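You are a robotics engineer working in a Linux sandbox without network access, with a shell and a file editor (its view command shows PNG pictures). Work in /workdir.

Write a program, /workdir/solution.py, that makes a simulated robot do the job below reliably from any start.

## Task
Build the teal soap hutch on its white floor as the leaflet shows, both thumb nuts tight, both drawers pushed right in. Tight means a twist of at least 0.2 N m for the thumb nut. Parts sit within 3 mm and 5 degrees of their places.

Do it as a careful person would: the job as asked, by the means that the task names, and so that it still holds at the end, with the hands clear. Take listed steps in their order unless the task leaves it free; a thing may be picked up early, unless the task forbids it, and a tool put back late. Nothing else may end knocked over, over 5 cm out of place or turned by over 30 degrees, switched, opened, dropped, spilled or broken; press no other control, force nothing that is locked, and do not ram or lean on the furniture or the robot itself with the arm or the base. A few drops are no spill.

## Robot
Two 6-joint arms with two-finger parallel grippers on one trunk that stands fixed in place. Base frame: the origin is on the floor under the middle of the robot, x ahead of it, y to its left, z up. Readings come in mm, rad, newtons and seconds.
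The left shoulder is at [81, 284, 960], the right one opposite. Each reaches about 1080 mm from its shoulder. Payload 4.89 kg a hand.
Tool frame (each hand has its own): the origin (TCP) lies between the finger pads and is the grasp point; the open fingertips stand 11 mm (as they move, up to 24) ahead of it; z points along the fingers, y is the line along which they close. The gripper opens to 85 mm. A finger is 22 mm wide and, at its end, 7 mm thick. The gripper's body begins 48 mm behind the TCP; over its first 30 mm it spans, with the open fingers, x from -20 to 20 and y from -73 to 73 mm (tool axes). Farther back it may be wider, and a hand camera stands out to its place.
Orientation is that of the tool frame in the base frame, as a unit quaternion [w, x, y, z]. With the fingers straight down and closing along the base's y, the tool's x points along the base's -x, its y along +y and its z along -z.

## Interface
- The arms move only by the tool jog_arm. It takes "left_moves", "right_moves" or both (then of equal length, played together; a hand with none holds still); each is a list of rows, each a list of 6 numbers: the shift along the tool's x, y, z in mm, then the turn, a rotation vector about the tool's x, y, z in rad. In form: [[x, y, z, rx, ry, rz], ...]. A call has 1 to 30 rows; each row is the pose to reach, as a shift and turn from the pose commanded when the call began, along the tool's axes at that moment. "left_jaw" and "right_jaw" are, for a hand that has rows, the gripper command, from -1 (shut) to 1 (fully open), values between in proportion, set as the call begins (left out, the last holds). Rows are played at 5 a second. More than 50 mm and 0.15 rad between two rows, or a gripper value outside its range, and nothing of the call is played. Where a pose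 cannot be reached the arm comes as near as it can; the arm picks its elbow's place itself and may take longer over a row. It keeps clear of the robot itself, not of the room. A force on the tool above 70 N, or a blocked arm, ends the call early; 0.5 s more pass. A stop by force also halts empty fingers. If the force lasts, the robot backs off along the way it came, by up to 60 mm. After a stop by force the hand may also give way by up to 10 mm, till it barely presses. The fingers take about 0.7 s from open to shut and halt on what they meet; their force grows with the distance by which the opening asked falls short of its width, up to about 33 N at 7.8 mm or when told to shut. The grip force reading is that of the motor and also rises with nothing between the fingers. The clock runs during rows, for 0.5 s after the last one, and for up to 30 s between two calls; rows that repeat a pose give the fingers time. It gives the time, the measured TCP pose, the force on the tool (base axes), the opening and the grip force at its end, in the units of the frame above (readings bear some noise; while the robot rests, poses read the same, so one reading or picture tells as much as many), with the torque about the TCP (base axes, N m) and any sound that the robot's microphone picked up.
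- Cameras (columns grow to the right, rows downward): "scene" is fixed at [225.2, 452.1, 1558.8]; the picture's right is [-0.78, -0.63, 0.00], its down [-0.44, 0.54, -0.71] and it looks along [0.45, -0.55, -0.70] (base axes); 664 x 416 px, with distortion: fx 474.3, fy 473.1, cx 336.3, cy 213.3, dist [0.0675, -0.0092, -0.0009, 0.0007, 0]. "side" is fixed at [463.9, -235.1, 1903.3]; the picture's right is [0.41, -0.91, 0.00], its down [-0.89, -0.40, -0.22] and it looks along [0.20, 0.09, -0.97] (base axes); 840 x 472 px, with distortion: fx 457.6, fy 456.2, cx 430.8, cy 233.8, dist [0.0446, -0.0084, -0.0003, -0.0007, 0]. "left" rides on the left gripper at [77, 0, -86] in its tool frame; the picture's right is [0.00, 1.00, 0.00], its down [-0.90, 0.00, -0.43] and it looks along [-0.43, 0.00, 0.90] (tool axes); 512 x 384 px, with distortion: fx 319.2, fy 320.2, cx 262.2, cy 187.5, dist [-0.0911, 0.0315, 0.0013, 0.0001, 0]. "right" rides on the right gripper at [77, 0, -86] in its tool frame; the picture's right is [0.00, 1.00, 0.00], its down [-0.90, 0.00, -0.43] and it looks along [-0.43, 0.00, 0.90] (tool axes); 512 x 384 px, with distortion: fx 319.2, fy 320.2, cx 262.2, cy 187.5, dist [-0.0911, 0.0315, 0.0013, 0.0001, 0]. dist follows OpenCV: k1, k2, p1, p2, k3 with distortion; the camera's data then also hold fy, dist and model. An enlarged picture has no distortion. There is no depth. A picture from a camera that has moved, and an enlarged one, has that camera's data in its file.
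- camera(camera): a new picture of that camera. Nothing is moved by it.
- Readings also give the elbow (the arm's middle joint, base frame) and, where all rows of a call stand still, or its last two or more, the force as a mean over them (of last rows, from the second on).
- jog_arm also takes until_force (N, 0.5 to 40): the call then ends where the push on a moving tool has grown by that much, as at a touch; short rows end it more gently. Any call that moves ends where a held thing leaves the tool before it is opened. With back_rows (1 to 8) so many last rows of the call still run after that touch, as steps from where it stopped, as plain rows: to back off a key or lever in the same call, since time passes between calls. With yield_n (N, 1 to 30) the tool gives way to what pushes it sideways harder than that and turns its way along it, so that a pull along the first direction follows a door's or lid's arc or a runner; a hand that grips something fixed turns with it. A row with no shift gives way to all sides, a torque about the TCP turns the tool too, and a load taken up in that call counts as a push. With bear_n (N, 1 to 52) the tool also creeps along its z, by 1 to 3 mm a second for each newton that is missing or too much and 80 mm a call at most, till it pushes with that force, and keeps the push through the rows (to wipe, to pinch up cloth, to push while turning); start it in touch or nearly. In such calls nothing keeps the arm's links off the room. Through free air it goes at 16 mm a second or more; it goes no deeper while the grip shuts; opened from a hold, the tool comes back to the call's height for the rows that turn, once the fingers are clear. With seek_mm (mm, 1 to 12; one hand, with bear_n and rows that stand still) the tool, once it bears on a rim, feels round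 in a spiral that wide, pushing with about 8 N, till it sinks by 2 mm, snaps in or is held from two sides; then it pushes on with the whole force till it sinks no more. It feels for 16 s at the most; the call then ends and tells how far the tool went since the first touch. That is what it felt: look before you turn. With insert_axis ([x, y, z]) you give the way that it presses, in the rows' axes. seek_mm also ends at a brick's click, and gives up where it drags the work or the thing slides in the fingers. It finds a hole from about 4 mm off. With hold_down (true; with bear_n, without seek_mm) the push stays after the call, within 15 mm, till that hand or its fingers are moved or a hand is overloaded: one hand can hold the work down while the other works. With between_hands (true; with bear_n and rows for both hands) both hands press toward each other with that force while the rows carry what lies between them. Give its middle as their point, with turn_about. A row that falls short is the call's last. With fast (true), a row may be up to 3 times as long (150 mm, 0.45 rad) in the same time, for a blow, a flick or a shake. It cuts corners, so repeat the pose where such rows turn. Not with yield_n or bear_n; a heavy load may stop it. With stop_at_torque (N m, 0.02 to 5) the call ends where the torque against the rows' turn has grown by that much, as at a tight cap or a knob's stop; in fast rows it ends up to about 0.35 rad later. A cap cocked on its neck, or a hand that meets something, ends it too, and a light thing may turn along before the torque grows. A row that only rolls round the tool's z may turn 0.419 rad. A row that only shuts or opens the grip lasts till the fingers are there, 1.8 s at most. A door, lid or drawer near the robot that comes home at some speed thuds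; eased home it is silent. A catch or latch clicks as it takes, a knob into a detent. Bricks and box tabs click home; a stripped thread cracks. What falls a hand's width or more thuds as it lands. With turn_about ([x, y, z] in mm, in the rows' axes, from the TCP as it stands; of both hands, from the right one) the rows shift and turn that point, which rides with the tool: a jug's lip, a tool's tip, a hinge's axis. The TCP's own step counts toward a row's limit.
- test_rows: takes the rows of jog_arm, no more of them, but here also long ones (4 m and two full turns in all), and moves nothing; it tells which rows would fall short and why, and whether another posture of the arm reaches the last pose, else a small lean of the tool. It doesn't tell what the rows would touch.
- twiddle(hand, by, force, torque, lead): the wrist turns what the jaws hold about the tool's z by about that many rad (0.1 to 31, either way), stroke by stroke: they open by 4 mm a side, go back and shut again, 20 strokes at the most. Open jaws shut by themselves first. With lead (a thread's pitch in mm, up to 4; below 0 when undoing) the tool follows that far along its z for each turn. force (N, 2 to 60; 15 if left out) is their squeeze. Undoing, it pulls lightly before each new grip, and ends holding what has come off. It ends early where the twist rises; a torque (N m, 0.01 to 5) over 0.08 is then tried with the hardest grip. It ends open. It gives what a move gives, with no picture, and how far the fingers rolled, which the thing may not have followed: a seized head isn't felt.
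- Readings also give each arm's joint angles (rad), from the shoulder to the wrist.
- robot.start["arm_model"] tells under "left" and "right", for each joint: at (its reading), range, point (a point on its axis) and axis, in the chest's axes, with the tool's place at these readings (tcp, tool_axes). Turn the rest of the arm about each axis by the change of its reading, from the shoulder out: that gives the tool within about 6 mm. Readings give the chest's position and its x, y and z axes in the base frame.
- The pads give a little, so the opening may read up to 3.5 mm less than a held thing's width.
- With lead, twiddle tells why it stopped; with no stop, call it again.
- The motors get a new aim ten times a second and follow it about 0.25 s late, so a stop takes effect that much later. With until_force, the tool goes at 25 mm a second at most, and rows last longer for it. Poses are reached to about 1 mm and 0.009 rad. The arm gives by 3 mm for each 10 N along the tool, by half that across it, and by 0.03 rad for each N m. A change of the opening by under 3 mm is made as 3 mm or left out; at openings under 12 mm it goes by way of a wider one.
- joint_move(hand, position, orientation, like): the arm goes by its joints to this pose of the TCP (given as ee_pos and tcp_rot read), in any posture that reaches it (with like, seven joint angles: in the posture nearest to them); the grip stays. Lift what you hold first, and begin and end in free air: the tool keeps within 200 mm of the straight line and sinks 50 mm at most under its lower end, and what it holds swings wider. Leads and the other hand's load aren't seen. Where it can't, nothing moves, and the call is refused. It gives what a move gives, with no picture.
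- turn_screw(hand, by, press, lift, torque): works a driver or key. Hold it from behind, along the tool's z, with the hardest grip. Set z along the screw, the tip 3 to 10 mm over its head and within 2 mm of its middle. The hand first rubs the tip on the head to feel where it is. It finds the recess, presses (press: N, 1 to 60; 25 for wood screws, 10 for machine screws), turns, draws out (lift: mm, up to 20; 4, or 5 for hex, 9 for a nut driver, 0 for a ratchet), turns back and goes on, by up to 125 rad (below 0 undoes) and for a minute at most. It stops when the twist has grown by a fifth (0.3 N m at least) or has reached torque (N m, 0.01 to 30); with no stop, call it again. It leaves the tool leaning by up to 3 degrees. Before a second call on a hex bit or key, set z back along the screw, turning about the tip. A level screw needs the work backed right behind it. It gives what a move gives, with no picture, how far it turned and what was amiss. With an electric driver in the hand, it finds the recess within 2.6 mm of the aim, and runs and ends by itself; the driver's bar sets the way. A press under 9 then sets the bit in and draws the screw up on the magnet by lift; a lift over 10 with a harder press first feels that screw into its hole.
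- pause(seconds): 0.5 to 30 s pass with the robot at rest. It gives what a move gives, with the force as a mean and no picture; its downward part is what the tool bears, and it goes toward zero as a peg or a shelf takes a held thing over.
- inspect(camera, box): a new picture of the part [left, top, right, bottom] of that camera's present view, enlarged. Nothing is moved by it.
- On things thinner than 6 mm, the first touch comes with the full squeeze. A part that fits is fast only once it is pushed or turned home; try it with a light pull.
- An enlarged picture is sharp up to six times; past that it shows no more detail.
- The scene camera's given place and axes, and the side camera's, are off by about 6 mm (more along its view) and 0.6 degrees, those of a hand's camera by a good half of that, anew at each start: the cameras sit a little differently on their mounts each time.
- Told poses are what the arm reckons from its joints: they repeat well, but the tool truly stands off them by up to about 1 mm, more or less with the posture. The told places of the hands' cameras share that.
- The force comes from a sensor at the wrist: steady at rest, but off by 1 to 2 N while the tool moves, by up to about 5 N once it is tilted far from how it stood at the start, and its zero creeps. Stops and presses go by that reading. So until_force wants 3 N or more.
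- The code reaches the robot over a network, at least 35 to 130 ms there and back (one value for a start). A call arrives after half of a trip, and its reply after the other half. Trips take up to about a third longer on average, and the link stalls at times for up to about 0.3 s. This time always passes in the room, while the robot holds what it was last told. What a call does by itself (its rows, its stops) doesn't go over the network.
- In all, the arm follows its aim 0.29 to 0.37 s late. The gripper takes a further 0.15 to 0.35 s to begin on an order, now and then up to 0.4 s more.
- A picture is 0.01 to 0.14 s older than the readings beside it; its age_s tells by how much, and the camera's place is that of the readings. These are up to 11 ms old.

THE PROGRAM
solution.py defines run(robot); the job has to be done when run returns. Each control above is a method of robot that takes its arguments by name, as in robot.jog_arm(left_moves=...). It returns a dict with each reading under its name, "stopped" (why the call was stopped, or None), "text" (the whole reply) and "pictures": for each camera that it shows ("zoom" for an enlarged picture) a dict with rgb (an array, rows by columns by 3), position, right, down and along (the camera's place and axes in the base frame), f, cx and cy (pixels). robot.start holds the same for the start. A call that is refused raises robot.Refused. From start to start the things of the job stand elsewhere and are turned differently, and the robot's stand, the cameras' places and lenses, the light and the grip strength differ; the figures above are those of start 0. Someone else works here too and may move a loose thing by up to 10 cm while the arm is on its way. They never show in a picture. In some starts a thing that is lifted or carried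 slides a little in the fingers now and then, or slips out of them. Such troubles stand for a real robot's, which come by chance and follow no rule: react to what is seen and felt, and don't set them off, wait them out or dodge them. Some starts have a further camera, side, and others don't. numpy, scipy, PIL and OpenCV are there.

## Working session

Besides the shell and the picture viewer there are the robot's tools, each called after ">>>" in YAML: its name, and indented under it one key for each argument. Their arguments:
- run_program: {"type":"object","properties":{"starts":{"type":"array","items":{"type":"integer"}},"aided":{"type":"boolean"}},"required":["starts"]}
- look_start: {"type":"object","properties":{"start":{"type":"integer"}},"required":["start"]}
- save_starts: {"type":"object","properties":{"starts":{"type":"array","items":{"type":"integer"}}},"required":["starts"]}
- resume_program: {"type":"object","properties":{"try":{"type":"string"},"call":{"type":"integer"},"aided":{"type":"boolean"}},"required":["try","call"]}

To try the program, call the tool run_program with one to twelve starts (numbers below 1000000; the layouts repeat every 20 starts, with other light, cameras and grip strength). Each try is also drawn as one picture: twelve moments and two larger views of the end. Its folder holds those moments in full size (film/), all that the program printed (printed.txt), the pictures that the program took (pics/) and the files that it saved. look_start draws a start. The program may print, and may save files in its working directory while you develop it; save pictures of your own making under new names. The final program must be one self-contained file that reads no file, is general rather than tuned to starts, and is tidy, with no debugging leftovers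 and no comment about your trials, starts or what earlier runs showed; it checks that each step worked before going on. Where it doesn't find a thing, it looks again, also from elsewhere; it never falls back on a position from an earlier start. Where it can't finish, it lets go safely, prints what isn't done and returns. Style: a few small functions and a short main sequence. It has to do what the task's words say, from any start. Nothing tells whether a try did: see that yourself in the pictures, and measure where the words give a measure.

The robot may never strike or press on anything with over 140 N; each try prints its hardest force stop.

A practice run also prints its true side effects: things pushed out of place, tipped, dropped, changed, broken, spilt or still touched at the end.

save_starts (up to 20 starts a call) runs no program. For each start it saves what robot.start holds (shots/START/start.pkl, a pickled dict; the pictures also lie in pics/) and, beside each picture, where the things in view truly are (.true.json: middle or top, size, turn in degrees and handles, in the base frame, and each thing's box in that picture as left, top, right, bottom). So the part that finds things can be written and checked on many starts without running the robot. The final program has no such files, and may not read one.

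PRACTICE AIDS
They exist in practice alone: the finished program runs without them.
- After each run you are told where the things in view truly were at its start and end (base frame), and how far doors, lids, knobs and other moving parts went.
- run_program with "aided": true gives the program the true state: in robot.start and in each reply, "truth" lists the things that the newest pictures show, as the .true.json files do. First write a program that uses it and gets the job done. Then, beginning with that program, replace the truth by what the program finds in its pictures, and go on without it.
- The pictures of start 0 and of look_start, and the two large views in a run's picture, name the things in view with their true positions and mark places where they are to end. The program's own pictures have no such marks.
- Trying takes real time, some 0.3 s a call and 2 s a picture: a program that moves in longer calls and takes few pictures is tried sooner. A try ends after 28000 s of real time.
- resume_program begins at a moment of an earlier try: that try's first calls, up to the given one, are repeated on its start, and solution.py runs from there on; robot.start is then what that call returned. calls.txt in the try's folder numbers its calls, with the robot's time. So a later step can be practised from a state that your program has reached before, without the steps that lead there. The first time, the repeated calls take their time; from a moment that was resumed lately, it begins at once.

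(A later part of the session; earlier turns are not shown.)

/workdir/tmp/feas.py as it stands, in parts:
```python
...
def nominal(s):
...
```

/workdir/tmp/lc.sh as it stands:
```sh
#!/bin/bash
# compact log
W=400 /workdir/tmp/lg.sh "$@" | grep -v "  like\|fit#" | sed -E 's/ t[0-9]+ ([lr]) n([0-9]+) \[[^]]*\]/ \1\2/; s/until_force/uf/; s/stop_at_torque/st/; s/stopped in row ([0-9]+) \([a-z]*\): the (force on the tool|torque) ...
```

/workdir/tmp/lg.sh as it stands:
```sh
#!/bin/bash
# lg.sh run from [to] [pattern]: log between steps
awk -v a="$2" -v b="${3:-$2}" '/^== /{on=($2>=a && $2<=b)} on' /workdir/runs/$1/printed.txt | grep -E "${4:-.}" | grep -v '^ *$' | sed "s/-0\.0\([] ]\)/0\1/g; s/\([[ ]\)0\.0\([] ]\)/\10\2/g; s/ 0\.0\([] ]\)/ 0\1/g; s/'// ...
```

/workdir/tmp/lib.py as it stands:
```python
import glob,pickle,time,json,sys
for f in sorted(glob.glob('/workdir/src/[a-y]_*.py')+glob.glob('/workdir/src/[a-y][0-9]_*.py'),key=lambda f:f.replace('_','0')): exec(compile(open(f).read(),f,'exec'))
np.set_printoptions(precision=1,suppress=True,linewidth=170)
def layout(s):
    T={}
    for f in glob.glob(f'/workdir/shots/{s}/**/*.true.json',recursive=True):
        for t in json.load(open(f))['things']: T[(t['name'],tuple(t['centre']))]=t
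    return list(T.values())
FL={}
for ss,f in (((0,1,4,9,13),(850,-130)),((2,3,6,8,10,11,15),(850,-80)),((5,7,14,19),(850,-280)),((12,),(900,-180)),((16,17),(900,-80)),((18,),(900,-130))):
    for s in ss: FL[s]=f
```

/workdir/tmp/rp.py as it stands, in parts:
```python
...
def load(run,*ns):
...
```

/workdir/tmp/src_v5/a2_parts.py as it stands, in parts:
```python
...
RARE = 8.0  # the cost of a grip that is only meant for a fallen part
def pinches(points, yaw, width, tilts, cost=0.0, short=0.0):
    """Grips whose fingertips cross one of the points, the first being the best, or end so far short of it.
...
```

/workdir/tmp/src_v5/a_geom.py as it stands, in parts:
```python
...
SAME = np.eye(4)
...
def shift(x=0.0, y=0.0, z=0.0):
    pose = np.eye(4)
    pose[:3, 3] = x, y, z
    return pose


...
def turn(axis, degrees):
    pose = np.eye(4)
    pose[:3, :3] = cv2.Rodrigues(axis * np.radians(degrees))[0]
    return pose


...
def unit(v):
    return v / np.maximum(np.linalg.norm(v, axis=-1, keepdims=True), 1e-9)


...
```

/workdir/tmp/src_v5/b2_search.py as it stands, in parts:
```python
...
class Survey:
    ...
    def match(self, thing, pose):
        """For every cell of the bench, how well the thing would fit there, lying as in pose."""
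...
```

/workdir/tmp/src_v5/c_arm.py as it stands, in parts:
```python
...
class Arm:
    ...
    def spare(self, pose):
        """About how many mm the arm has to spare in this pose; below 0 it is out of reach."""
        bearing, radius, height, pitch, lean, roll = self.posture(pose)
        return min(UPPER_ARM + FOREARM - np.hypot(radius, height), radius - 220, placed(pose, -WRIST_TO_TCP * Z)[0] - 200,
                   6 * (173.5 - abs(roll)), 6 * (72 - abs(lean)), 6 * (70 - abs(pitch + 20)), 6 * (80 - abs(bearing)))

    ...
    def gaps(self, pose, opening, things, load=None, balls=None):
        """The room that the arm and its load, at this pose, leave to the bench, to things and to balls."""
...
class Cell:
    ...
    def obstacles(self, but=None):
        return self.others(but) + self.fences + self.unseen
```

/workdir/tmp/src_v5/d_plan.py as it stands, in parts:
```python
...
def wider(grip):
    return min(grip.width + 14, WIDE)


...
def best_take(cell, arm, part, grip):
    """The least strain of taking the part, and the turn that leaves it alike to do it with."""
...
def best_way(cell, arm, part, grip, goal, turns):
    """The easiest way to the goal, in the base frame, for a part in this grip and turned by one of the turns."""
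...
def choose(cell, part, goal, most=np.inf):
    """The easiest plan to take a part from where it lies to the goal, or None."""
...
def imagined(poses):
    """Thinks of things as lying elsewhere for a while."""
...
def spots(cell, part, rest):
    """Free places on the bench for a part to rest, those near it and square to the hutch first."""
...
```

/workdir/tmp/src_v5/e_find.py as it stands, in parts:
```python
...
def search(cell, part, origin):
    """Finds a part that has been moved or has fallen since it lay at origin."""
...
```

View /workdir/tmp/m1.png

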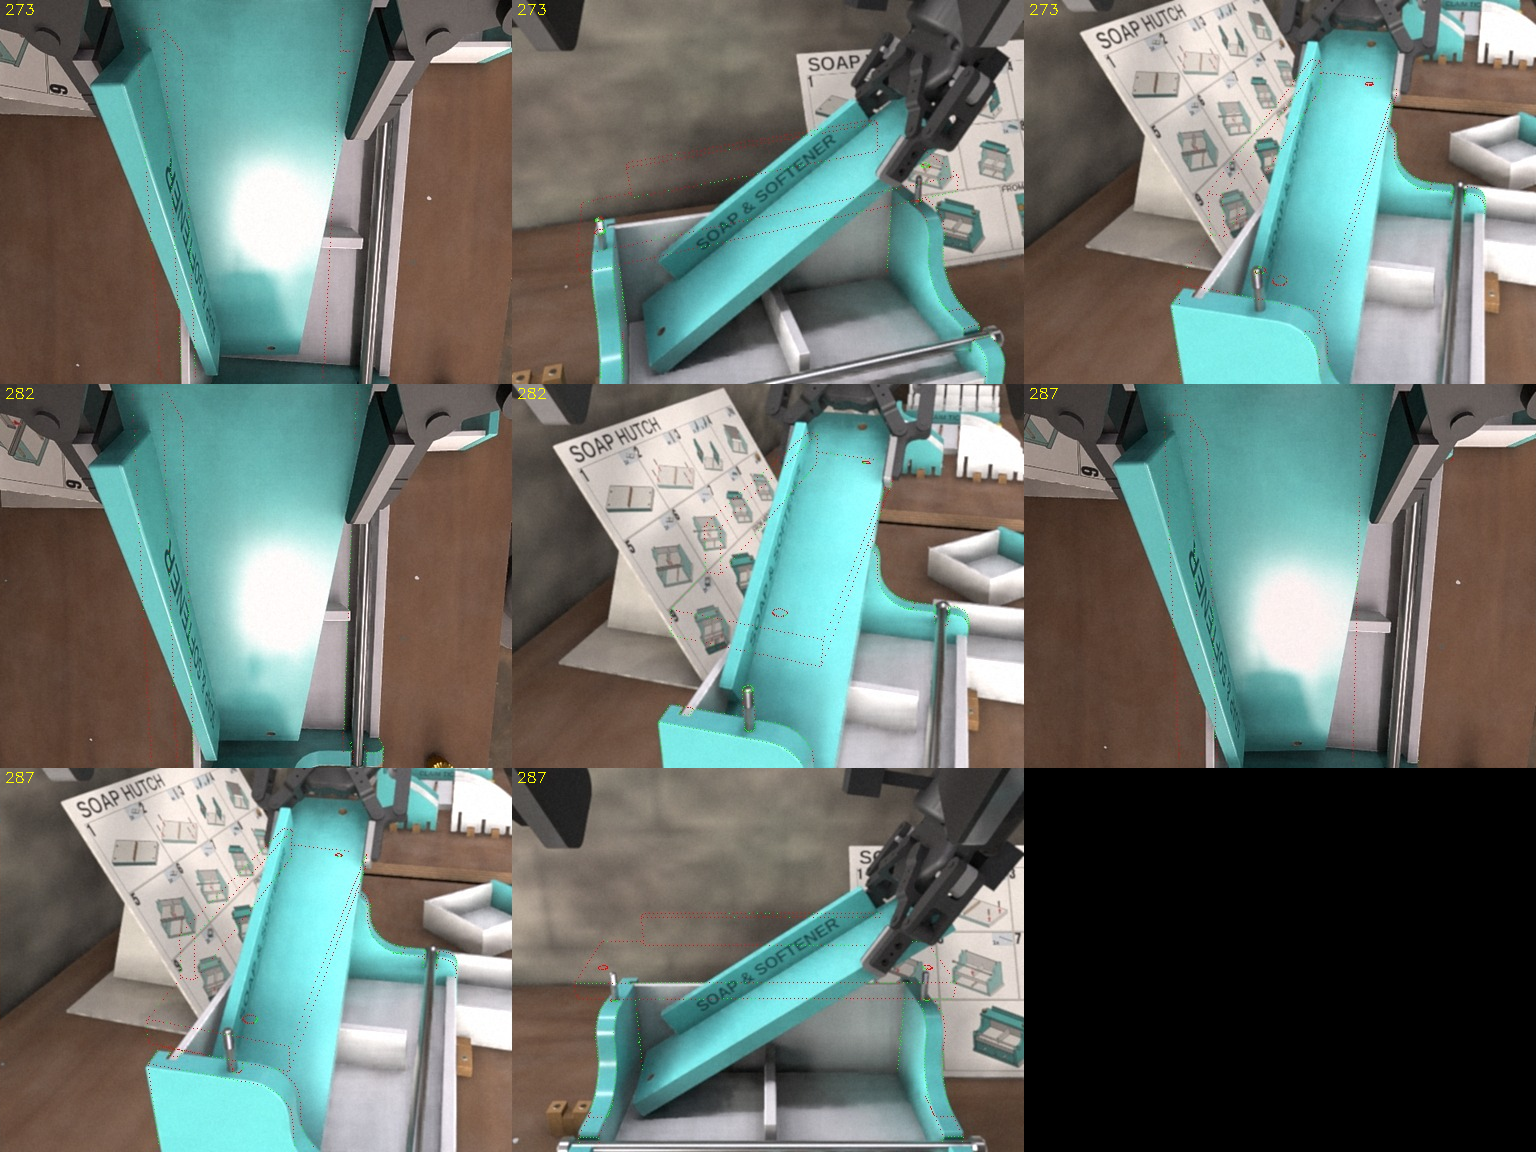

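```bash
cd /workdir; for d in runs/02[356]_*; do echo "${d#runs/} $(grep 'plan roof' $d/printed.txt | cut -c12-62 | tr '\n' ';') $(grep -m1 'roof held' $d/printed.txt | grep -o 'tilt [0-9]*') $(grep -o ' g[0-9]* ' $d/printed.txt | sort -t g -k2 -n | tail -1)"; done | grep pt; W=150 tmp/lc.sh 026_start86 9 10 | grep -v "jaw: 1.0" | cut -c1-150 | head -30
```

```text
023_start44  right cost 5.0 pt [0 0 4] tilt 30 lean 0 2.3s; tilt 1  g30 
023_start47  right cost 3.7 pt [0 0 4] tilt 20 lean 0 2.8s; tilt 0  g40 
023_start48  right cost 6.7 pt [0 -30 4] tilt 30 lean 0 3.2s;   g45 
023_start52  right cost 13.8 pt [0 -30 4] tilt 30 lean 4 2.1s; tilt 0  g46 
023_start56  right cost 14.7 pt [0 -90 4] tilt 40 lean 4 1.6s; tilt 4  g39 
023_start58  right cost 14.7 pt [0 -60 4] tilt 30 lean 4 3.3s; tilt 4  g29 
025_start62  right cost 6.8 pt [0 -30 4] tilt 30 lean 0 5.2s; tilt 1  g33 
025_start65  right cost 3.5 pt [0 0 4] tilt 20 lean 0 2.9s; tilt 0  g35 
025_start67  right cost 3.7 pt [0 0 4] tilt 20 lean 0 1.9s; tilt 0  g42 
025_start69  left cost 16.0 pt [0 90 4] tilt 50 lean 2 1.9s; tilt 3  g30 
025_start72  right cost 15.2 pt [0 -30 4] tilt 30 lean 4 2.1s; tilt 0  g23 
025_start74  right cost 3.5 pt [0 0 4] tilt 20 lean 0 3.9s; tilt 0  g23 
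025_start77  right cost 18.7 pt [0 -90 4] tilt 30 lean 4 5.5s; tilt 4  g42 
025_start78  right cost 15.4 pt [0 -90 4] tilt 40 lean 4 2.9s; tilt 4  g42 
026_start80  right cost 4.7 pt [0 0 4] tilt 30 lean 0 set_down ; tilt 1  g45 
026_start81  right cost 4.6 pt [0 0 4] tilt 30 lean 0 set_down ; tilt 0  g36 
026_start82  right cost 6.6 pt [0 -30 4] tilt 30 lean 0 set_dow; tilt 0  g45 
026_start83  right cost 5.8 pt [0 -30 4] tilt 30 lean 0 set_dow; tilt 0  g26 
026_start85  right cost 3.5 pt [0 0 4] tilt 20 lean 0 set_down ; tilt 0  g32 
026_start86  right cost 5.9 pt [0 -30 4] tilt 30 lean 0 set_dow; None 1.7s; tilt 0  g29 
026_start94  right cost 3.6 pt [0 0 4] tilt 20 lean 0 set_down ; tilt 0  g37 
026_start96  right cost 15.9 pt [0 -90 4] tilt 40 lean 4 set_do; tilt 4  g27 
026_start97  right cost 19.2 pt [0 -90 4] tilt 30 lean 4 set_do; None 0.2s; tilt 38  g25 
026_start98  right cost 14.4 pt [0 -60 4] tilt 30 lean 4 set_do; tilt 4  g43 
== 9 roof from call 297
plan roof: right cost 5.9 pt [0 -30 4] tilt 30 lean 0 set_down 4.9s
Trying again: the roof is not where it was.
#301 r8 {uf: 5} -> [667.8 -190.0 855.3] F[0.1 1.9 -1.0] T[-0.15 0.01 -0.02] o85.0
cands 0.89@[695 -100 741]1/0 0.89@[695 -100 741]1/0 0.84@[697 -99 740]1/1 0.83@[697 -99 740]1/1
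cands 0.94@[698 -100 740]1/0
close look#318 0.94 [697.5 -99.9 761.3] [-0.00 0.00 1.00]
cands 0.94@[698 -100 740]1/0 0.00@[668 -105 739]0/0
truth [([697.0, -99.0, 761.0], -89.0, 0)] mine [697.5 -99.9 761.3]
plan roof: None 1.7s
0#49:0.5 1#73:0.3 2#97:0.3 3#122:0.5 4#146:1.4 5#171:1.0 6#195:0.6 7#246:0.6 8#273:0.6 FAILED #318   File "solution.py", line 1110, in detour
raise Failure(f"no hand gets at the {part.name}")
<run_path>.Failure: no hand gets at the roof
| jam back pa#219, search roof#301 real 1759s
```

```bash
cd /workdir; W=150 tmp/lc.sh 026_start87 0 1 | grep -v "jaw: 1.0" | cut -c1-190 | head -30
```

```text
== 0 dowel from call 26
plan dowel: right cost 1.3 pt [0 0 17] tilt 0 lean 0 set_down 6.3s
#27 r29 {jaw: -0.48} -> [650.0 21.9 856.1] F[0.2 0.1 0.3] T[0.00 0.02 0.00] o22.4
#29 r1  -> [651.0 21.7 834.6] F[0.1 0 0.3] T[-0.02 0.00 0.00] o22.4
#30 r10 {uf: 8} -> [651.1 22.0 786.5] F[0.2 0 0.3] T[0.00 0.02 0.00] o22.4
#31 r3 {jaw: -1.0} -> [650.9 21.9 786.4] F[-0.8 0.2 0.5] T[-0.01 0.04 -0.01] o7.9
#32 r4  -> [650.8 21.8 816.7] F[0.2 -0.2 0.1] T[0.03 0.03 -0.01] o7.9
#33 LOST the dowel slipped out of the fingers at [736.3 -75.6 931.6]  [heard: thud]
Trying again: the dowel slipped out of the fingers.
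#34 r8 {uf: 5} -> [737.2 -76.1 971.6] F[0 -0.2 0.1] T[0.04 0.01 -0.03] o0.0
cands 0.90@[728 -33 743]152/85 0.89@[729 -33 743]158/87 0.51@[710 -28 741]-60/32 0.50@[698 -27 742]-1/8
cands 0.87@[730 -32 744]-89/90 0.87@[729 -32 744]-91/91 0.85@[730 -32 744]-95/91 0.85@[695 -26 744]-83/90
close look#51 0.87 [712.3 -29.2 743.8] [-0.98 0.18 -0.01]
cands 0.87@[730 -32 744]-89/90 0.00@[651 22 775]90/0
truth [([650.0, 129.0, 762.0], -90.0, 0), ([650.0, 93.0, 762.0], -90.0, 0), ([650.0, 57.0, 762.0], -90.0, 0), ([711.0, -31.0, 744.0], -100.0, 90)] min
plan dowel: None 2.5s
FAILED #51   File "solution.py", line 1110, in detour
raise Failure(f"no hand gets at the {part.name}")
<run_path>.Failure: no hand gets at the dowel
| LOST#33, search dowel#34 real 632s
```

```bash
cd /workdir; for s in 80 81 82 83 85 94 96 98; do echo $s; awk '/^== 1[01]/{printf "\n  "} /  twist/{printf "%s ", ($2=="[]"?".":$2)} /Trying again/{printf "TRY "}' runs/026_start$s/printed.txt | cut -c1-330; echo; done | grep -v '^$'; grep -h "plan thumb" runs/026_start{80,85,94,96}/printed.txt
```

```text
80
  TRY 0.01 0.07 0.06 0.04 0.07 0.09 0.03 -0.0 0.09 -0.03 0.03 0.03 0.04 0.0 0.03 0.02 0.11 -0.02 0.18 0.12 0.02 0.09 0.07 0.03 0.02 0.08 0.06 0.3 0.33 
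  . . . . . . . . . . . . . . . . . 0.07 . . . . . . 0.08 0.27 0.18 0.29 0.22 0.23 0.23 0.29 
81
TRY 
  . . . . . . . . . . . . . . . . . . 0.42 
  . . . . . . . . . . . . . . . . . . . . . . . . 0.48 
82
  0.01 . . . . . . 0.06 . . . . . . 0.05 . . . 0.09 0.31 0.3 
  TRY . . . . . . . . . . . . . . . . . . 0.36 0.19 0.26 0.44 
83
TRY 
  . . . . . 0.04 . . 0.02 . 0.02 . . . . . . . 0.19 0.18 0.32 0.32 
  . . . . . . . . . . . . . . . . . . 0.29 0.3 
85
  . . . . . . . . . . . . . . . . . . 0.44 
  0.07 0.04 0.03 0.02 0.04 0.03 0.08 0.02 0.04 0.04 0.02 0.07 0.03 0.03 0.03 0.05 0.01 0.06 0.06 0.04 0.01 0.05 0.06 0.02 0.12 0.38 0.37 
94
  . . . . . . . . . . . . . . . . . . 0.54 
  0.04 0.04 0.12 -0.0 0.02 0.02 0.01 0.01 0.04 0.08 0.03 0.04 0.03 -0.0 0.02 0.0 0.02 0.07 0.04 0.05 0.01 0.21 0.49 
96
  0.03 0.01 -0.03 -0.0 0.01 0.04 0.02 0.03 -0.0 0.01 0.04 0.02 -0.02 -0.01 -0.02 0.04 0.02 -0.0 0.33 0.39 
  . . 0.1 0.03 0.09 0.01 0.13 0.02 0.11 . -0.01 0.07 0.03 0.03 . . . 0.06 . . 0.12 . 0.03 -0.01 0.08 0.01 . . 0.06 0.08 TRY TRY TRY TRY 
98
  . . . . . . . . . . . . . . . . . . 0.51 
  . . . . . . . . . . . . . . . . . . . . . . . . . . . . . . . . . . . . 0.38 0.43 
 plan thumb nut: right cost 6.3 pt [0 0 4] tilt 40 lean 0 screw_on 3.1s
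 plan thumb nut: right cost 6.4 pt [0 0 4] tilt 40 lean 0 screw_on 3.6s
 plan thumb nut: left cost 7.1 pt [0 0 4] tilt 40 lean 0 screw_on 2.6s
 plan thumb nut: right cost 6.0 pt [0 0 4] tilt 0 lean 0 screw_on 6.1s
 plan thumb nut: right cost 6.6 pt [0 0 4] tilt 40 lean 0 screw_on 3.0s
 plan thumb nut: right cost 6.1 pt [0 0 4] tilt 0 lean 0 screw_on 4.4s
 plan thumb nut: right cost 6.4 pt [0 0 4] tilt 40 lean 0 screw_on 2.7s
 plan thumb nut: right cost 6.6 pt [0 0 4] tilt 40 lean 0 screw_on 5.2s
 plan thumb nut: left cost 7.7 pt [0 0 4] tilt 40 lean 0 screw_on 1.4s
 plan thumb nut: left cost 7.5 pt [0 0 4] tilt 40 lean 0 screw_on 0.8s
 plan thumb nut: left cost 8.2 pt [0 0 4] tilt 40 lean 0 screw_on 0.7s
 plan thumb nut: right cost 17.2 pt [0 0 4] tilt 40 lean 0 screw_on 1.4s
```

```bash
cd /workdir; W=150 tmp/lc.sh 026_start96 11 12 > tmp/o0.txt; grep -n "" tmp/o0.txt | sed -n '9,34p' | cut -c1-150; n=$(grep -n LOST tmp/o0.txt | head -1 | cut -d: -f1); sed -n "$((n-3)),$((n+3))p" tmp/o0.txt; grep "close look\|truth\|meas\|plan" tmp/o0.txt | tail -n +4 | head -14
```

```text
9:#531 l15  -> [914.8 52.2 1009.7] F[-0.2 -0.8 -0.3] T[0.08 0.07 0.05] o26.4
10:#532 r15 {jaw: 1.0} -> [790.6 -466.0 1251.2] F[0.9 -0.1 -3.0] T[0.29 0.09 -0.03] o85.0
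11:meas#534 nut held err [-1.0 1.5 0.3] rel [-1.4 0.7 0.7] tilt 0 yaw -106.0 [-16.1 1.7 42.8 0 0.1 15.1]
12:#535 l4  -> [930.2 50.7 982.5] F[-0.9 -1.0 -1.1] T[0.12 -0.08 0.05] o26.4
13:#538 r8 {jaw: 1.0} -> [742.7 -279.0 1170.1] F[1.6 -0.2 -3.6] T[0.31 0.06 0.05] o85.0
14:meas#539 nut held err [-0.7 2.0 -0.2] rel [-1.2 1.2 0.2] tilt 0 yaw -106.0 [0.2 0.2 15.3 0 -0.1 15.1]
15:#540 l1 {uf: 7} -> [930.4 50.3 982.6] F[-0.8 0 -0.8] T[0.00 -0.05 -0.04] o26.4
16:#541 l8 {uf: 7} -> [930.0 49.9 973.0] F[-1.5 -1.3 -1.6] T[0.24 0.04 0.14] o25.9
17:#542 l6 {uf: 4} -> [930.0 50.0 973.0] F[-0.8 -1.6 0] T[0.24 -0.05 0.11] o25.9 stopped in row 5 (left: the force on the tool changed by as much as w
18:meas#544 nut held err [-1.4 1.5 -0.6] rel [-1.3 0.7 -0.2] tilt 0 yaw -105.0 [-0.4 -0.2 5.9 0.1 -0.2 15.1]
19:#545 l3 {jaw: -1.0} -> [930.0 50.0 973.0] F[-0.7 -1.3 0] T[0.21 -0.03 0.08] o25.9
20:#546 l15 {st: 0.25} -> [931.7 60.7 972.4] F[1.3 -2.7 4.0] T[0.42 -0.11 0.25] o25.2
21:#547 l3 {jaw: -0.04} -> [931.7 60.8 972.4] F[-2.1 -3.3 0.9] T[0.40 -0.15 0.24] o40.8
22:twist []
23:#548 l16  -> [929.7 50.1 968.0] F[-1.2 -1.3 -0.9] T[0.18 -0.15 0.05] o40.8
24:#549 l3 {jaw: -1.0} -> [929.7 50.0 967.7] F[-1.0 -1.5 -0.6] T[0.23 -0.18 0.10] o25.2
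25:#550 l15 {st: 0.25} -> [931.9 59.6 967.1] F[0.7 -7.0 3.3] T[0.44 0.04 0.26] o25.2
26:#551 l3 {jaw: -0.04} -> [932.0 59.5 967.1] F[-1.9 -3.9 1.2] T[0.50 -0.10 0.25] o41.5
27:twist []
28:#552 l16  -> [930.2 50.5 967.4] F[-0.9 -0.8 -0.6] T[0.09 -0.09 0.01] o41.5
29:#553 l3 {jaw: -1.0} -> [930.0 50.8 967.7] F[-0.6 0.1 2.1] T[0.21 -0.02 0.05] o25.2
30:#554 l15 {st: 0.25} -> [929.7 54.7 967.5] F[0.4 -2.2 0.2] T[0.21 -0.06 0.20] o25.2 stopped in row 7 (left: the torque grew by the amount asked; the
31:#555 l3  -> [929.8 54.8 967.5] F[-1.6 -2.8 0] T[0.32 -0.08 0.31] o25.2
32:#556 l3  -> [929.8 55.0 967.5] F[-0.9 -2.6 -0.2] T[0.26 -0.06 0.25] o25.2
33:#557 l3  -> [929.8 55.4 967.5] F[1.8 -4.5 0.7] T[0.36 -0.05 0.35] o25.2
34:#558 l3  -> [929.9 55.8 967.5] F[1.6 -5.5 0.4] T[0.42 -0.01 0.36] o25.2
#795 l3  -> [932.3 58.0 967.8] F[-0.6 -7.9 2.2] T[0.50 -0.15 0.28] o25.2
#796 l3 {jaw: -0.04} -> [932.3 57.8 967.9] F[-2.3 -4.0 1.5] T[0.54 -0.18 0.21] o40.8
twist 0.08
#797 LOST the left arm refused: row 1 steps farther than a row can; nothing moved at [932.3 57.8 967.9]  []
Trying again: the left arm refused: row 1 steps farther than a row can; nothing moved.
#798 l9 {uf: 5} -> [930.8 84.8 998.2] F[-1.1 -3.7 1.3] T[0.49 -0.07 0.12] o40.8
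#799 l16 {jaw: 1.0} -> [610.6 328.7 1160.0] F[0.3 -0.9 -0.9] T[0.10 0.05 -0.01] o84.7
meas#544 nut held err [-1.4 1.5 -0.6] rel [-1.3 0.7 -0.2] tilt 0 yaw -105.0 [-0.4 -0.2 5.9 0.1 -0.2 15.1]
close look#815 0.93 [931.7 54.5 947.8] [-0.06 0.02 1.00]
truth [([935.0, -214.0, 946.0], -121.0, 0), ([933.0, 56.0, 946.0], -108.0, 0)] mine [931.7 54.5 947.8]
plan nut: left cost 7.5 pt [0 0 4] tilt 40 lean 0 screw_on 0.8s
meas#825 nut held err [-3.2 -5.1 -1.5] rel [-3.2 4.6 23.9] tilt 7 yaw -96.0 [-15.9 -1.7 36.0 0.4 -2.9 15.3]
meas#830 nut held err [-3.1 -2.4 2.1] rel [6.9 8.8 19.0] tilt 3 yaw -110.0 [2.9 5.9 23.6 0.6 -0.7 0.8]
meas#835 nut held err [-2.0 -1.9 1.7] rel [8.1 9.3 18.1] tilt 3 yaw -110.0 [3.1 6.5 23.2 0.6 -0.9 0.8]
meas#842 nut held err [-2.3 -6.1 -2.3] rel [-1.3 3.6 24.6] tilt 8 yaw -110.0 [-13.8 -4.8 38.3 0.4 -3.9 0.3]
meas#847 nut held err [-1.0 -5.2 -8.9] rel [8.0 6.0 8.0] tilt 3 yaw -111.0 [2.1 3.0 12.6 -0.2 -1.5 0.2]
meas#852 nut held err [-0.5 -3.6 0.6] rel [8.0 6.6 19.5] tilt 4 yaw -111.0 [1.4 2.7 26.1 0.6 0.2 0.2]
meas#857 nut held err [1.3 -3.1 -9.1] rel [10.3 8.1 7.8] tilt 3 yaw -111.0 [5.0 5.2 12.5 0.1 -5.6 0.4]
meas#864 nut held err [-4.0 -1.5 -2.4] rel [-4.0 10.2 25.5] tilt 8 yaw -110.0 [-17.2 1.8 39.1 0.4 -6.4 0]
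meas#869 nut held err [-3.7 -7.9 1.0] rel [6.3 2.3 19.5] tilt 3 yaw -111.0 [1.3 -2.6 26.6 0.3 -0.5 0.4]
meas#874 nut held err [-3.9 -8.1 -6.3] rel [6.1 4.1 10.1] tilt 3 yaw -111.0 [1.2 1.1 14.2 -0.2 -1.6 0.2]
```

```bash
cd /workdir/tmp; python - <<'E'
import re,numpy as np
def show(run,step,last):
    on=False; seq=[]; out=[]
    for l in open(f'/workdir/runs/{run}/printed.txt'):
        if l.startswith('== '): on=l.split()[1]==step
        if not on: continue
        m=re.search(r'#(\d+) t\d+ . n(\d+) .*-> \[(.*?)\] F\[(.*?)\] T\[(.*?)\] o([\d.]+) g(\d+)(.*)',l)
        if m:
            p,F,T=(np.array(m.group(k).split(),float) for k in (3,4,5))
            if 'jaw\': -1.0' in l: seq=[]
            r=re.search(r'stopped in row (\d+)',l)
            seq.append((T[2],F,p,float(m.group(6)),int(m.group(7)),r and r.group(1),m.group(2)))
        if 'twist' in l: out.append(f'  g{seq[0][4]} '+' '.join(f'{x[0]:.2f}{"S"+x[5]+"/"+x[6] if x[5] else ""}' for x in seq)+f' F{np.round(seq[-2][1]-seq[-1][1],1)} -> {l.split()[-1]}')
    print(run,step); print(*out[-last:],sep='\n')
show('026_start80','11',9); show('026_start82','11',5); show('026_start83','10',5); show('026_start85','11',5)
E
grep "plan thumb" ../runs/026_start8[023]/printed.txt | cut -c30-
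```

```text
026_start80 11
  g44 -0.04 0.11 0.10 F[ 0.1 -0.1 -0.1] -> []
  g44 -0.03 -0.08S10/30 0.12 0.10 0.15 0.10 0.14 -0.04 0.09 0.07 F[ 3.3 -2.7  0.2] -> 0.08
  g44 -0.02 -0.15S5/30 0.19 0.27 0.29 0.26 0.25 0.30 0.40 0.08 F[2.  1.4 0.7] -> 0.27
  g44 -0.02 -0.27S3/30 0.20 0.16 0.08 0.10 0.07 0.01 0.16 0.00 F[6.9 0.  3.4] -> 0.18
  g44 -0.07 -0.28S2/30 0.25 0.23 0.18 -0.06 -0.02 0.02 0.11 -0.05 F[5.9 0.1 2. ] -> 0.29
  g44 0.02 -0.24S3/30 0.24 0.22 0.25 -0.08 0.01 0.02 0.15 0.03 F[7.1 1.4 2.6] -> 0.22
  g44 0.06 -0.25S2/30 0.20 0.26 0.19 0.25 -0.02 0.02 0.06 0.03 F[6.4 1.4 3.1] -> 0.23
  g43 -0.03 -0.27S2/30 0.21 0.22 0.23 0.27 -0.02 0.06 0.00 0.02 F[6.  1.4 1.7] -> 0.23
  g44 0.12 -0.17S3/30 0.26 0.31 0.24 0.24 -0.08 0.04 0.06 0.00 F[5.9 0.2 1.6] -> 0.29
026_start82 11
  g44 0.03 0.10 -0.01 F[ 4.5 -1.9  2.8] -> []
  g44 0.07 -0.05S5/30 0.44 0.47 0.50 0.50 0.70 0.25 F[ 1.8 -1.5  0.2] -> 0.36
  g44 0.08 -0.14S2/30 0.41 0.37 0.40 0.38 0.34 0.31 0.31 0.21 F[ 1.6 -0.7  0.3] -> 0.19
  g44 0.05 -0.10S2/30 0.39 0.46 0.42 0.38 0.36 0.34 0.33 0.18 F[ 4.1 -0.5  0. ] -> 0.26
  g43 0.01 -0.18S2/30 0.51 0.08 F[ 0.9 -1.   0.3] -> 0.44
026_start83 10
  g24 -0.06 0.28 0.23 F[ 2.  -0.9 -0.1] -> []
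  g25 -0.05 0.29S30/30 0.44 0.25 F[ 2.1 -2.   0.9] -> 0.19
  g25 -0.02 -0.11S4/30 0.19 0.10 0.09 0.09 0.16 0.13 0.12 0.00 F[ 3.   1.5 -0.1] -> 0.18
  g24 -0.07 -0.32S3/30 0.18 0.22 0.32 0.33 0.32 0.30 0.27 0.00 F[0.3 3.1 0. ] -> 0.32
  g25 -0.13 -0.09S4/30 0.28 0.29 0.32 0.28 0.18 0.29 0.25 -0.02 F[2.4 2.9 0. ] -> 0.32
026_start85 11
  g31 -0.02 0.12S20/30 0.24 0.21 0.21 0.22 0.26 0.27 0.28 0.22 F[4.3 0.3 0.8] -> 0.06
  g32 -0.05 0.15S18/30 0.21 0.22 0.24 0.25 0.22 0.24 0.24 0.23 F[4.6 0.8 0.7] -> 0.02
  g32 -0.05 0.05S14/30 0.20 0.19 0.20 0.26 0.22 0.31 0.32 0.19 F[2.9 2.9 0. ] -> 0.12
  g32 -0.04 -0.24S9/30 0.31 0.30 0.26 0.40 0.38 0.54 0.10 F[3.6 2.  0. ] -> 0.38
  g32 0.02 -0.10S2/30 0.34 0.37 0.27 0.29 0.34 0.23 0.30 -0.01 F[2.  3.5 0.4] -> 0.37
xt: plan thumb nut: right cost 6.3 pt [0 0 4] tilt 40 lean 0 screw_on 3.1s
xt: plan thumb nut: right cost 6.4 pt [0 0 4] tilt 40 lean 0 screw_on 3.6s
xt: plan thumb nut: left cost 7.1 pt [0 0 4] tilt 40 lean 0 screw_on 2.6s
xt: plan thumb nut: right cost 6.3 pt [0 0 4] tilt 40 lean 0 screw_on 7.1s
xt: plan thumb nut: left cost 6.7 pt [0 0 4] tilt 40 lean 0 screw_on 2.3s
xt: plan thumb nut: left cost 6.9 pt [0 0 4] tilt 40 lean 0 screw_on 2.4s
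xt: plan thumb nut: right cost 6.3 pt [0 0 4] tilt 40 lean 0 screw_on 3.0s
xt: plan thumb nut: left cost 6.9 pt [0 0 4] tilt 40 lean 0 screw_on 2.1s
```

```bash
cd /workdir/tmp; cat > d2.py <<'E'
from feas import *
def cell_at(run,layout,n):
    c,parts=nominal(layout); d=pickle.load(open(f'/workdir/runs/{run}/snap{n:04d}.pkl','rb'))
    pool=list(c.things)
    for name,P,h in d['things']:
        t=min([t for t in pool if t.name==name],key=lambda t:min(np.linalg.norm(t.pose[:2,3]-P[:2,3]),np.linalg.norm(t.home.pose[:2,3]-P[:2,3]) if h and hasattr(t,'home') else 1e9)); pool.remove(t); t.pose=P
    return c,parts
def why(c,part,grips):
    for g in grips:
        for arm in c.arms:
            best=None
            for al in part.alike:
                pose=part.pose@al@g.pose; near=[pose,pose@shift(z=-30),pose@shift(z=-70)]; sp=min(arm.spare(p) for p in near)
                if sp<4: continue
                G=np.min([arm.gaps(p,wider(g),c.obstacles()) for p in near],0); k=G.argmin()
                o=(G[k],(['bench']+[t.name for t in c.obstacles()])[k],round(sp))
                best=o if best is None else max(best,o)
            print(g.width,g.point,round(np.degrees(np.arccos(-g.pose[2,2]))),arm.name,best)
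if __name__=='__main__':
    c,parts=cell_at('026_start87',7,51); p=parts[0]
    ax=unit(np.array([-0.98,0.18,0])); p.pose=shift(712.3,-29.2,743.8)@turn(Z,169.6)@turn(Y,90)@shift(z=-17.5)
    why(c,p,[g for g in p.grips if g.cost>=RARE])
    print(c.span)
    for spot in itertools.islice(spots(c,p,p.rests[0]),12):
        with imagined({p:spot.pose}): on=choose(c,p,p.home,40)
        pl=choose(c,p,spot,RARE+14); print(spot.pose[:3,3],spot.pose[:3,2],on and on.cost,pl and pl.cost)
E
OMP_NUM_THREADS=1 python d2.py 2>&1 | sed 's/np.float64//g' | cut -c1-150
```

```text
8 [ 0.  0. 12.] 45 left ((0.09929988885322238), 'thumb nut', 43)
8 [ 0.  0. 12.] 45 right ((0.09929988885322238), 'thumb nut', 148)
8 [ 0.  0. 12.] 45 left ((0.09929988885322238), 'thumb nut', 273)
8 [ 0.  0. 12.] 45 right ((0.09929988885322238), 'thumb nut', 256)
8 [ 0.  0. 12.] 45 left ((0.09929988885322594), 'thumb nut', 43)
8 [ 0.  0. 12.] 45 right ((0.09929988885322594), 'thumb nut', 148)
8 [ 0.  0. 12.] 45 left ((0.09929988885322238), 'thumb nut', 273)
8 [ 0.  0. 12.] 45 right ((0.09929988885322238), 'thumb nut', 256)
35 [0.  0.  0.8] 90 left ((-4.736240905921562), 'rests', 127)
35 [0.  0.  0.8] 90 right ((-4.736240905921562), 'rests', 158)
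35 [0.  0.  0.8] 90 left ((-4.736240905921562), 'rests', 127)
35 [0.  0.  0.8] 90 right ((-4.736240905921562), 'rests', 158)
35 [0.  0.  0.8] 90 left ((-0.12185449082766553), 'rests', 109)
35 [0.  0.  0.8] 90 right ((-0.12185449082766553), 'rests', 184)
35 [0.  0.  0.8] 90 left ((-0.12185449082767263), 'rests', 109)
35 [0.  0.  0.8] 90 right ((-0.12185449082767263), 'rests', 184)
35 [0.  0.  0.8] 90 left ((-0.12185449082767263), 'rests', 109)
35 [0.  0.  0.8] 90 right ((-0.12185449082767263), 'rests', 184)
35 [0.  0.  0.8] 90 left ((-0.12185449082767263), 'rests', 109)
35 [0.  0.  0.8] 90 right ((-0.12185449082767263), 'rests', 184)
(array([ 610.1, -868.5]), array([999., 156.]))
```

```bash
cd /workdir/tmp; python - <<'E'
import re,glob,collections,numpy as np
S=collections.defaultdict(list)
for f in sorted(glob.glob('/workdir/runs/02[56]_*/printed.txt')):
    likes=[]
    for l in open(f):
        if l.strip().startswith('like'): likes.append(float(l.split()[1]))
        elif l.strip().startswith('#'): 
            likes=[]
        m=re.match(r'\s*meas#(\d+) (.*?) (held|free) err \[(.*?)\]',l)
        if m and likes: S[m.group(2),m.group(3)].append((max(likes),f.split('/')[-2][-2:],m.group(1),round(float(np.linalg.norm(np.array(m.group(4).split(),float))))))
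for k,v in S.items(): v=sorted(v); print(k,len(v),'med',v[len(v)//2][0],[x for x in v if x[1] not in ('97',) and not (x[1]=='96' and int(x[2])>797)][:3], 'bad:',[x[0] for x in v if x[3]>15][-3:])
E
cat > p4.py <<'E'
from feas import *
for s in map(int,sys.argv[1:]):
    c,parts=nominal(s)
    for p in parts[:9]: p.pose=p.home.pose
    p=parts[9]; rows={}
    grips=[grip for y in range(-75, 76, 15) for point, width, cost in (((33, y, 19), 9, 0), ((0, y, 3.5), 75, 1)) for grip in pinches([point], 90, width, range(-60, 61, 10), cost)]
    for arm in c.arms:
        for g in grips:
            w=best_way(c,arm,p,g,p.home,[SAME])
            if w.cost<60:
                t,_=best_take(c,arm,p,g); rows.setdefault(abs(g.point[1]),[]).append((round(t+w.cost+g.cost,1),round(w.cost,1),arm.name[0],g.width,round(np.degrees(np.arccos(-g.pose[2,2]))),round(min(arm.spare(q@g.pose) for q in w.held))))
    print(s,FL[s],p.pose[:2,3],*[f'\n   {y:.0f} {min(r)} {min(r,key=lambda x:x[1]) if min(r)[0]>99 else ""}' for y,r in sorted(rows.items())],flush=True)
E
(OMP_NUM_THREADS=1 python p4.py 16 17 > o0.txt 2>&1 &); OMP_NUM_THREADS=1 python p4.py 18 9 > o1.txt 2>&1; sleep 8; cat o0.txt o1.txt | sed 's/np.float64//g'
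```

```text
('dowel', 'held') 164 med 0.67 [(0.36, '67', '110', 1), (0.38, '85', '108', 2), (0.38, '85', '132', 2)] bad: []
('dowel', 'free') 81 med 0.86 [(0.62, '98', '97', 1), (0.63, '78', '97', 1), (0.64, '72', '154', 2)] bad: []
('right cheek', 'held') 40 med 0.88 [(0.82, '74', '167', 2), (0.82, '82', '133', 2), (0.83, '82', '138', 2)] bad: []
('right cheek', 'free') 20 med 0.86 [(0.82, '74', '175', 2), (0.83, '65', '169', 2), (0.83, '80', '149', 1)] bad: []
('left cheek', 'held') 41 med 0.87 [(0.82, '72', '223', 3), (0.84, '80', '160', 1), (0.85, '72', '218', 2)] bad: []
('left cheek', 'free') 20 med 0.81 [(0.73, '98', '170', 2), (0.74, '96', '170', 1), (0.78, '74', '199', 2)] bad: []
('back panel', 'held') 122 med 0.87 [(0.52, '67', '185', 10), (0.6, '77', '187', 1), (0.62, '77', '182', 3)] bad: []
('back panel', 'free') 42 med 0.91 [(0.17, '92', '223', 240), (0.21, '66', '277', 64), (0.25, '66', '270', 68)] bad: [0.21, 0.25, 0.29]
('shelf', 'held') 36 med 0.91 [(0.62, '82', '217', 3), (0.64, '82', '222', 2), (0.86, '69', '236', 1)] bad: []
('shelf', 'free') 18 med 0.96 [(0.88, '82', '233', 3), (0.91, '98', '233', 3), (0.94, '62', '228', 2)] bad: []
('rod', 'held') 39 med 0.7 [(0.51, '72', '303', 1), (0.54, '65', '263', 2), (0.63, '74', '274', 2)] bad: []
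('rod', 'free') 18 med 0.7 [(0.64, '62', '253', 1), (0.65, '69', '277', 1), (0.66, '67', '275', 1)] bad: []
('roof', 'held') 58 med 0.86 [(0.75, '85', '308', 2), (0.78, '65', '287', 3), (0.78, '65', '36', 1)] bad: [0.22, 0.22, 0.23]
('roof', 'free') 26 med 0.83 [(0.66, '65', '49', 1), (0.76, '85', '321', 1), (0.76, '94', '319', 2)] bad: [0.19, 0.2]
('thumb nut', 'held') 105 med 0.75 [(0.4, '65', '312', 3), (0.49, '65', '322', 3), (0.5, '65', '317', 3)] bad: []
('drawer', 'held') 52 med 0.88 [(0.77, '65', '538', 1), (0.77, '69', '547', 0), (0.78, '69', '542', 1)] bad: []
16 (900, -80) [731. -72.] 
   0 ((inf), (5.8), 'r', 75, 60, 30) ((inf), (5.8), 'r', 75, 60, 30) 
   15 ((inf), (5.9), 'r', 75, 60, 28) ((inf), (5.9), 'r', 75, 60, 28) 
   30 ((23.6), (20.2), 'r', 75, 30, 6)  
   45 ((20.3), (17.0), 'r', 75, 30, 9)  
   60 ((17.9), (14.5), 'r', 75, 30, 11)  
   75 ((9.6), (5.4), 'r', 75, 50, 30) 
17 (900, -80) [706. -70.] 
   0 ((inf), (5.8), 'r', 75, 60, 30) ((inf), (5.8), 'r', 75, 60, 30) 
   15 ((inf), (5.9), 'r', 75, 60, 28) ((inf), (5.9), 'r', 75, 60, 28) 
   30 ((23.4), (20.1), 'r', 75, 30, 6)  
   45 ((20.1), (16.9), 'r', 75, 30, 9)  
   60 ((17.6), (14.4), 'r', 75, 30, 11)  
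   75 ((11.0), (7.6), 'r', 75, 40, 22) 
18 (900, -130) [ 728. -143.] 
   0 ((19.3), (16.0), 'r', 75, 30, 9)  
   15 ((17.1), (13.8), 'r', 75, 30, 12)  
   30 ((15.3), (12.1), 'r', 75, 30, 14)  
   45 ((14.0), (10.8), 'r', 75, 30, 16)  
   60 ((13.1), (9.8), 'r', 75, 30, 18)  
   75 ((9.8), (6.5), 'r', 75, 40, 26) 
9 (850, -130) [ 696. -134.] 
   0 ((inf), (0.3), 'r', 75, 50, 63) ((inf), (0.3), 'r', 75, 50, 63) 
   15 ((inf), (0.4), 'r', 75, 50, 62) ((inf), (0.4), 'r', 75, 50, 64) 
   30 ((inf), (0.3), 'r', 75, 60, 70) ((inf), (0.3), 'r', 75, 60, 70) 
   45 ((inf), (0.3), 'r', 75, 60, 69) ((inf), (0.3), 'r', 75, 60, 69) 
   60 ((inf), (0.3), 'r', 75, 50, 66) ((inf), (0.3), 'r', 75, 50, 66) 
   75 ((inf), (0.3), 'r', 75, 60, 65) ((inf), (0.3), 'r', 75, 60, 65)
```

```bash
cd /workdir; ls; wc -l src/*; cat build.py
```

```text
build.py
pics
runs
shots
solution.py
src
start0
tmp
  246 src/a2_parts.py
  173 src/a_geom.py
  107 src/b2_search.py
  239 src/b_see.py
  240 src/c_arm.py
  125 src/d_plan.py
  174 src/e_find.py
  320 src/f_build.py
  131 src/zdev.py
 1755 total
#!/usr/bin/env python
# build.py final | dev [upto] [run_dir k] [extra.py]
import sys,glob,json,pickle,base64
fs=sorted([f for f in glob.glob('/workdir/src/*.py') if 'zdev' not in f],key=lambda f:f.replace('_','0'))
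s=''.join(open(f).read() for f in fs)
if sys.argv[1]=='dev':
    a=[x for x in sys.argv[2:] if not x.endswith('.py')]; upto=int(a[0]) if a else 14; st=''
    if len(a)>1:
        st=json.load(open(glob.glob(f'/workdir/runs/{a[1]}/**/state{a[2]}.json',recursive=True)[0])); print('resume at call',pickle.loads(base64.b64decode(st))['n'])
    s+=f'\nSTATE={st!r}\nUPTO={upto}\nPAD=45\n'+open('/workdir/src/zdev.py').read()
    for x in sys.argv[2:]:
        if x.endswith('.py'): s+='\n'+open(x).read()
compile(s,'solution.py','exec'); open('/workdir/solution.py','w').write(s); print(len(s.splitlines()),'lines')
```

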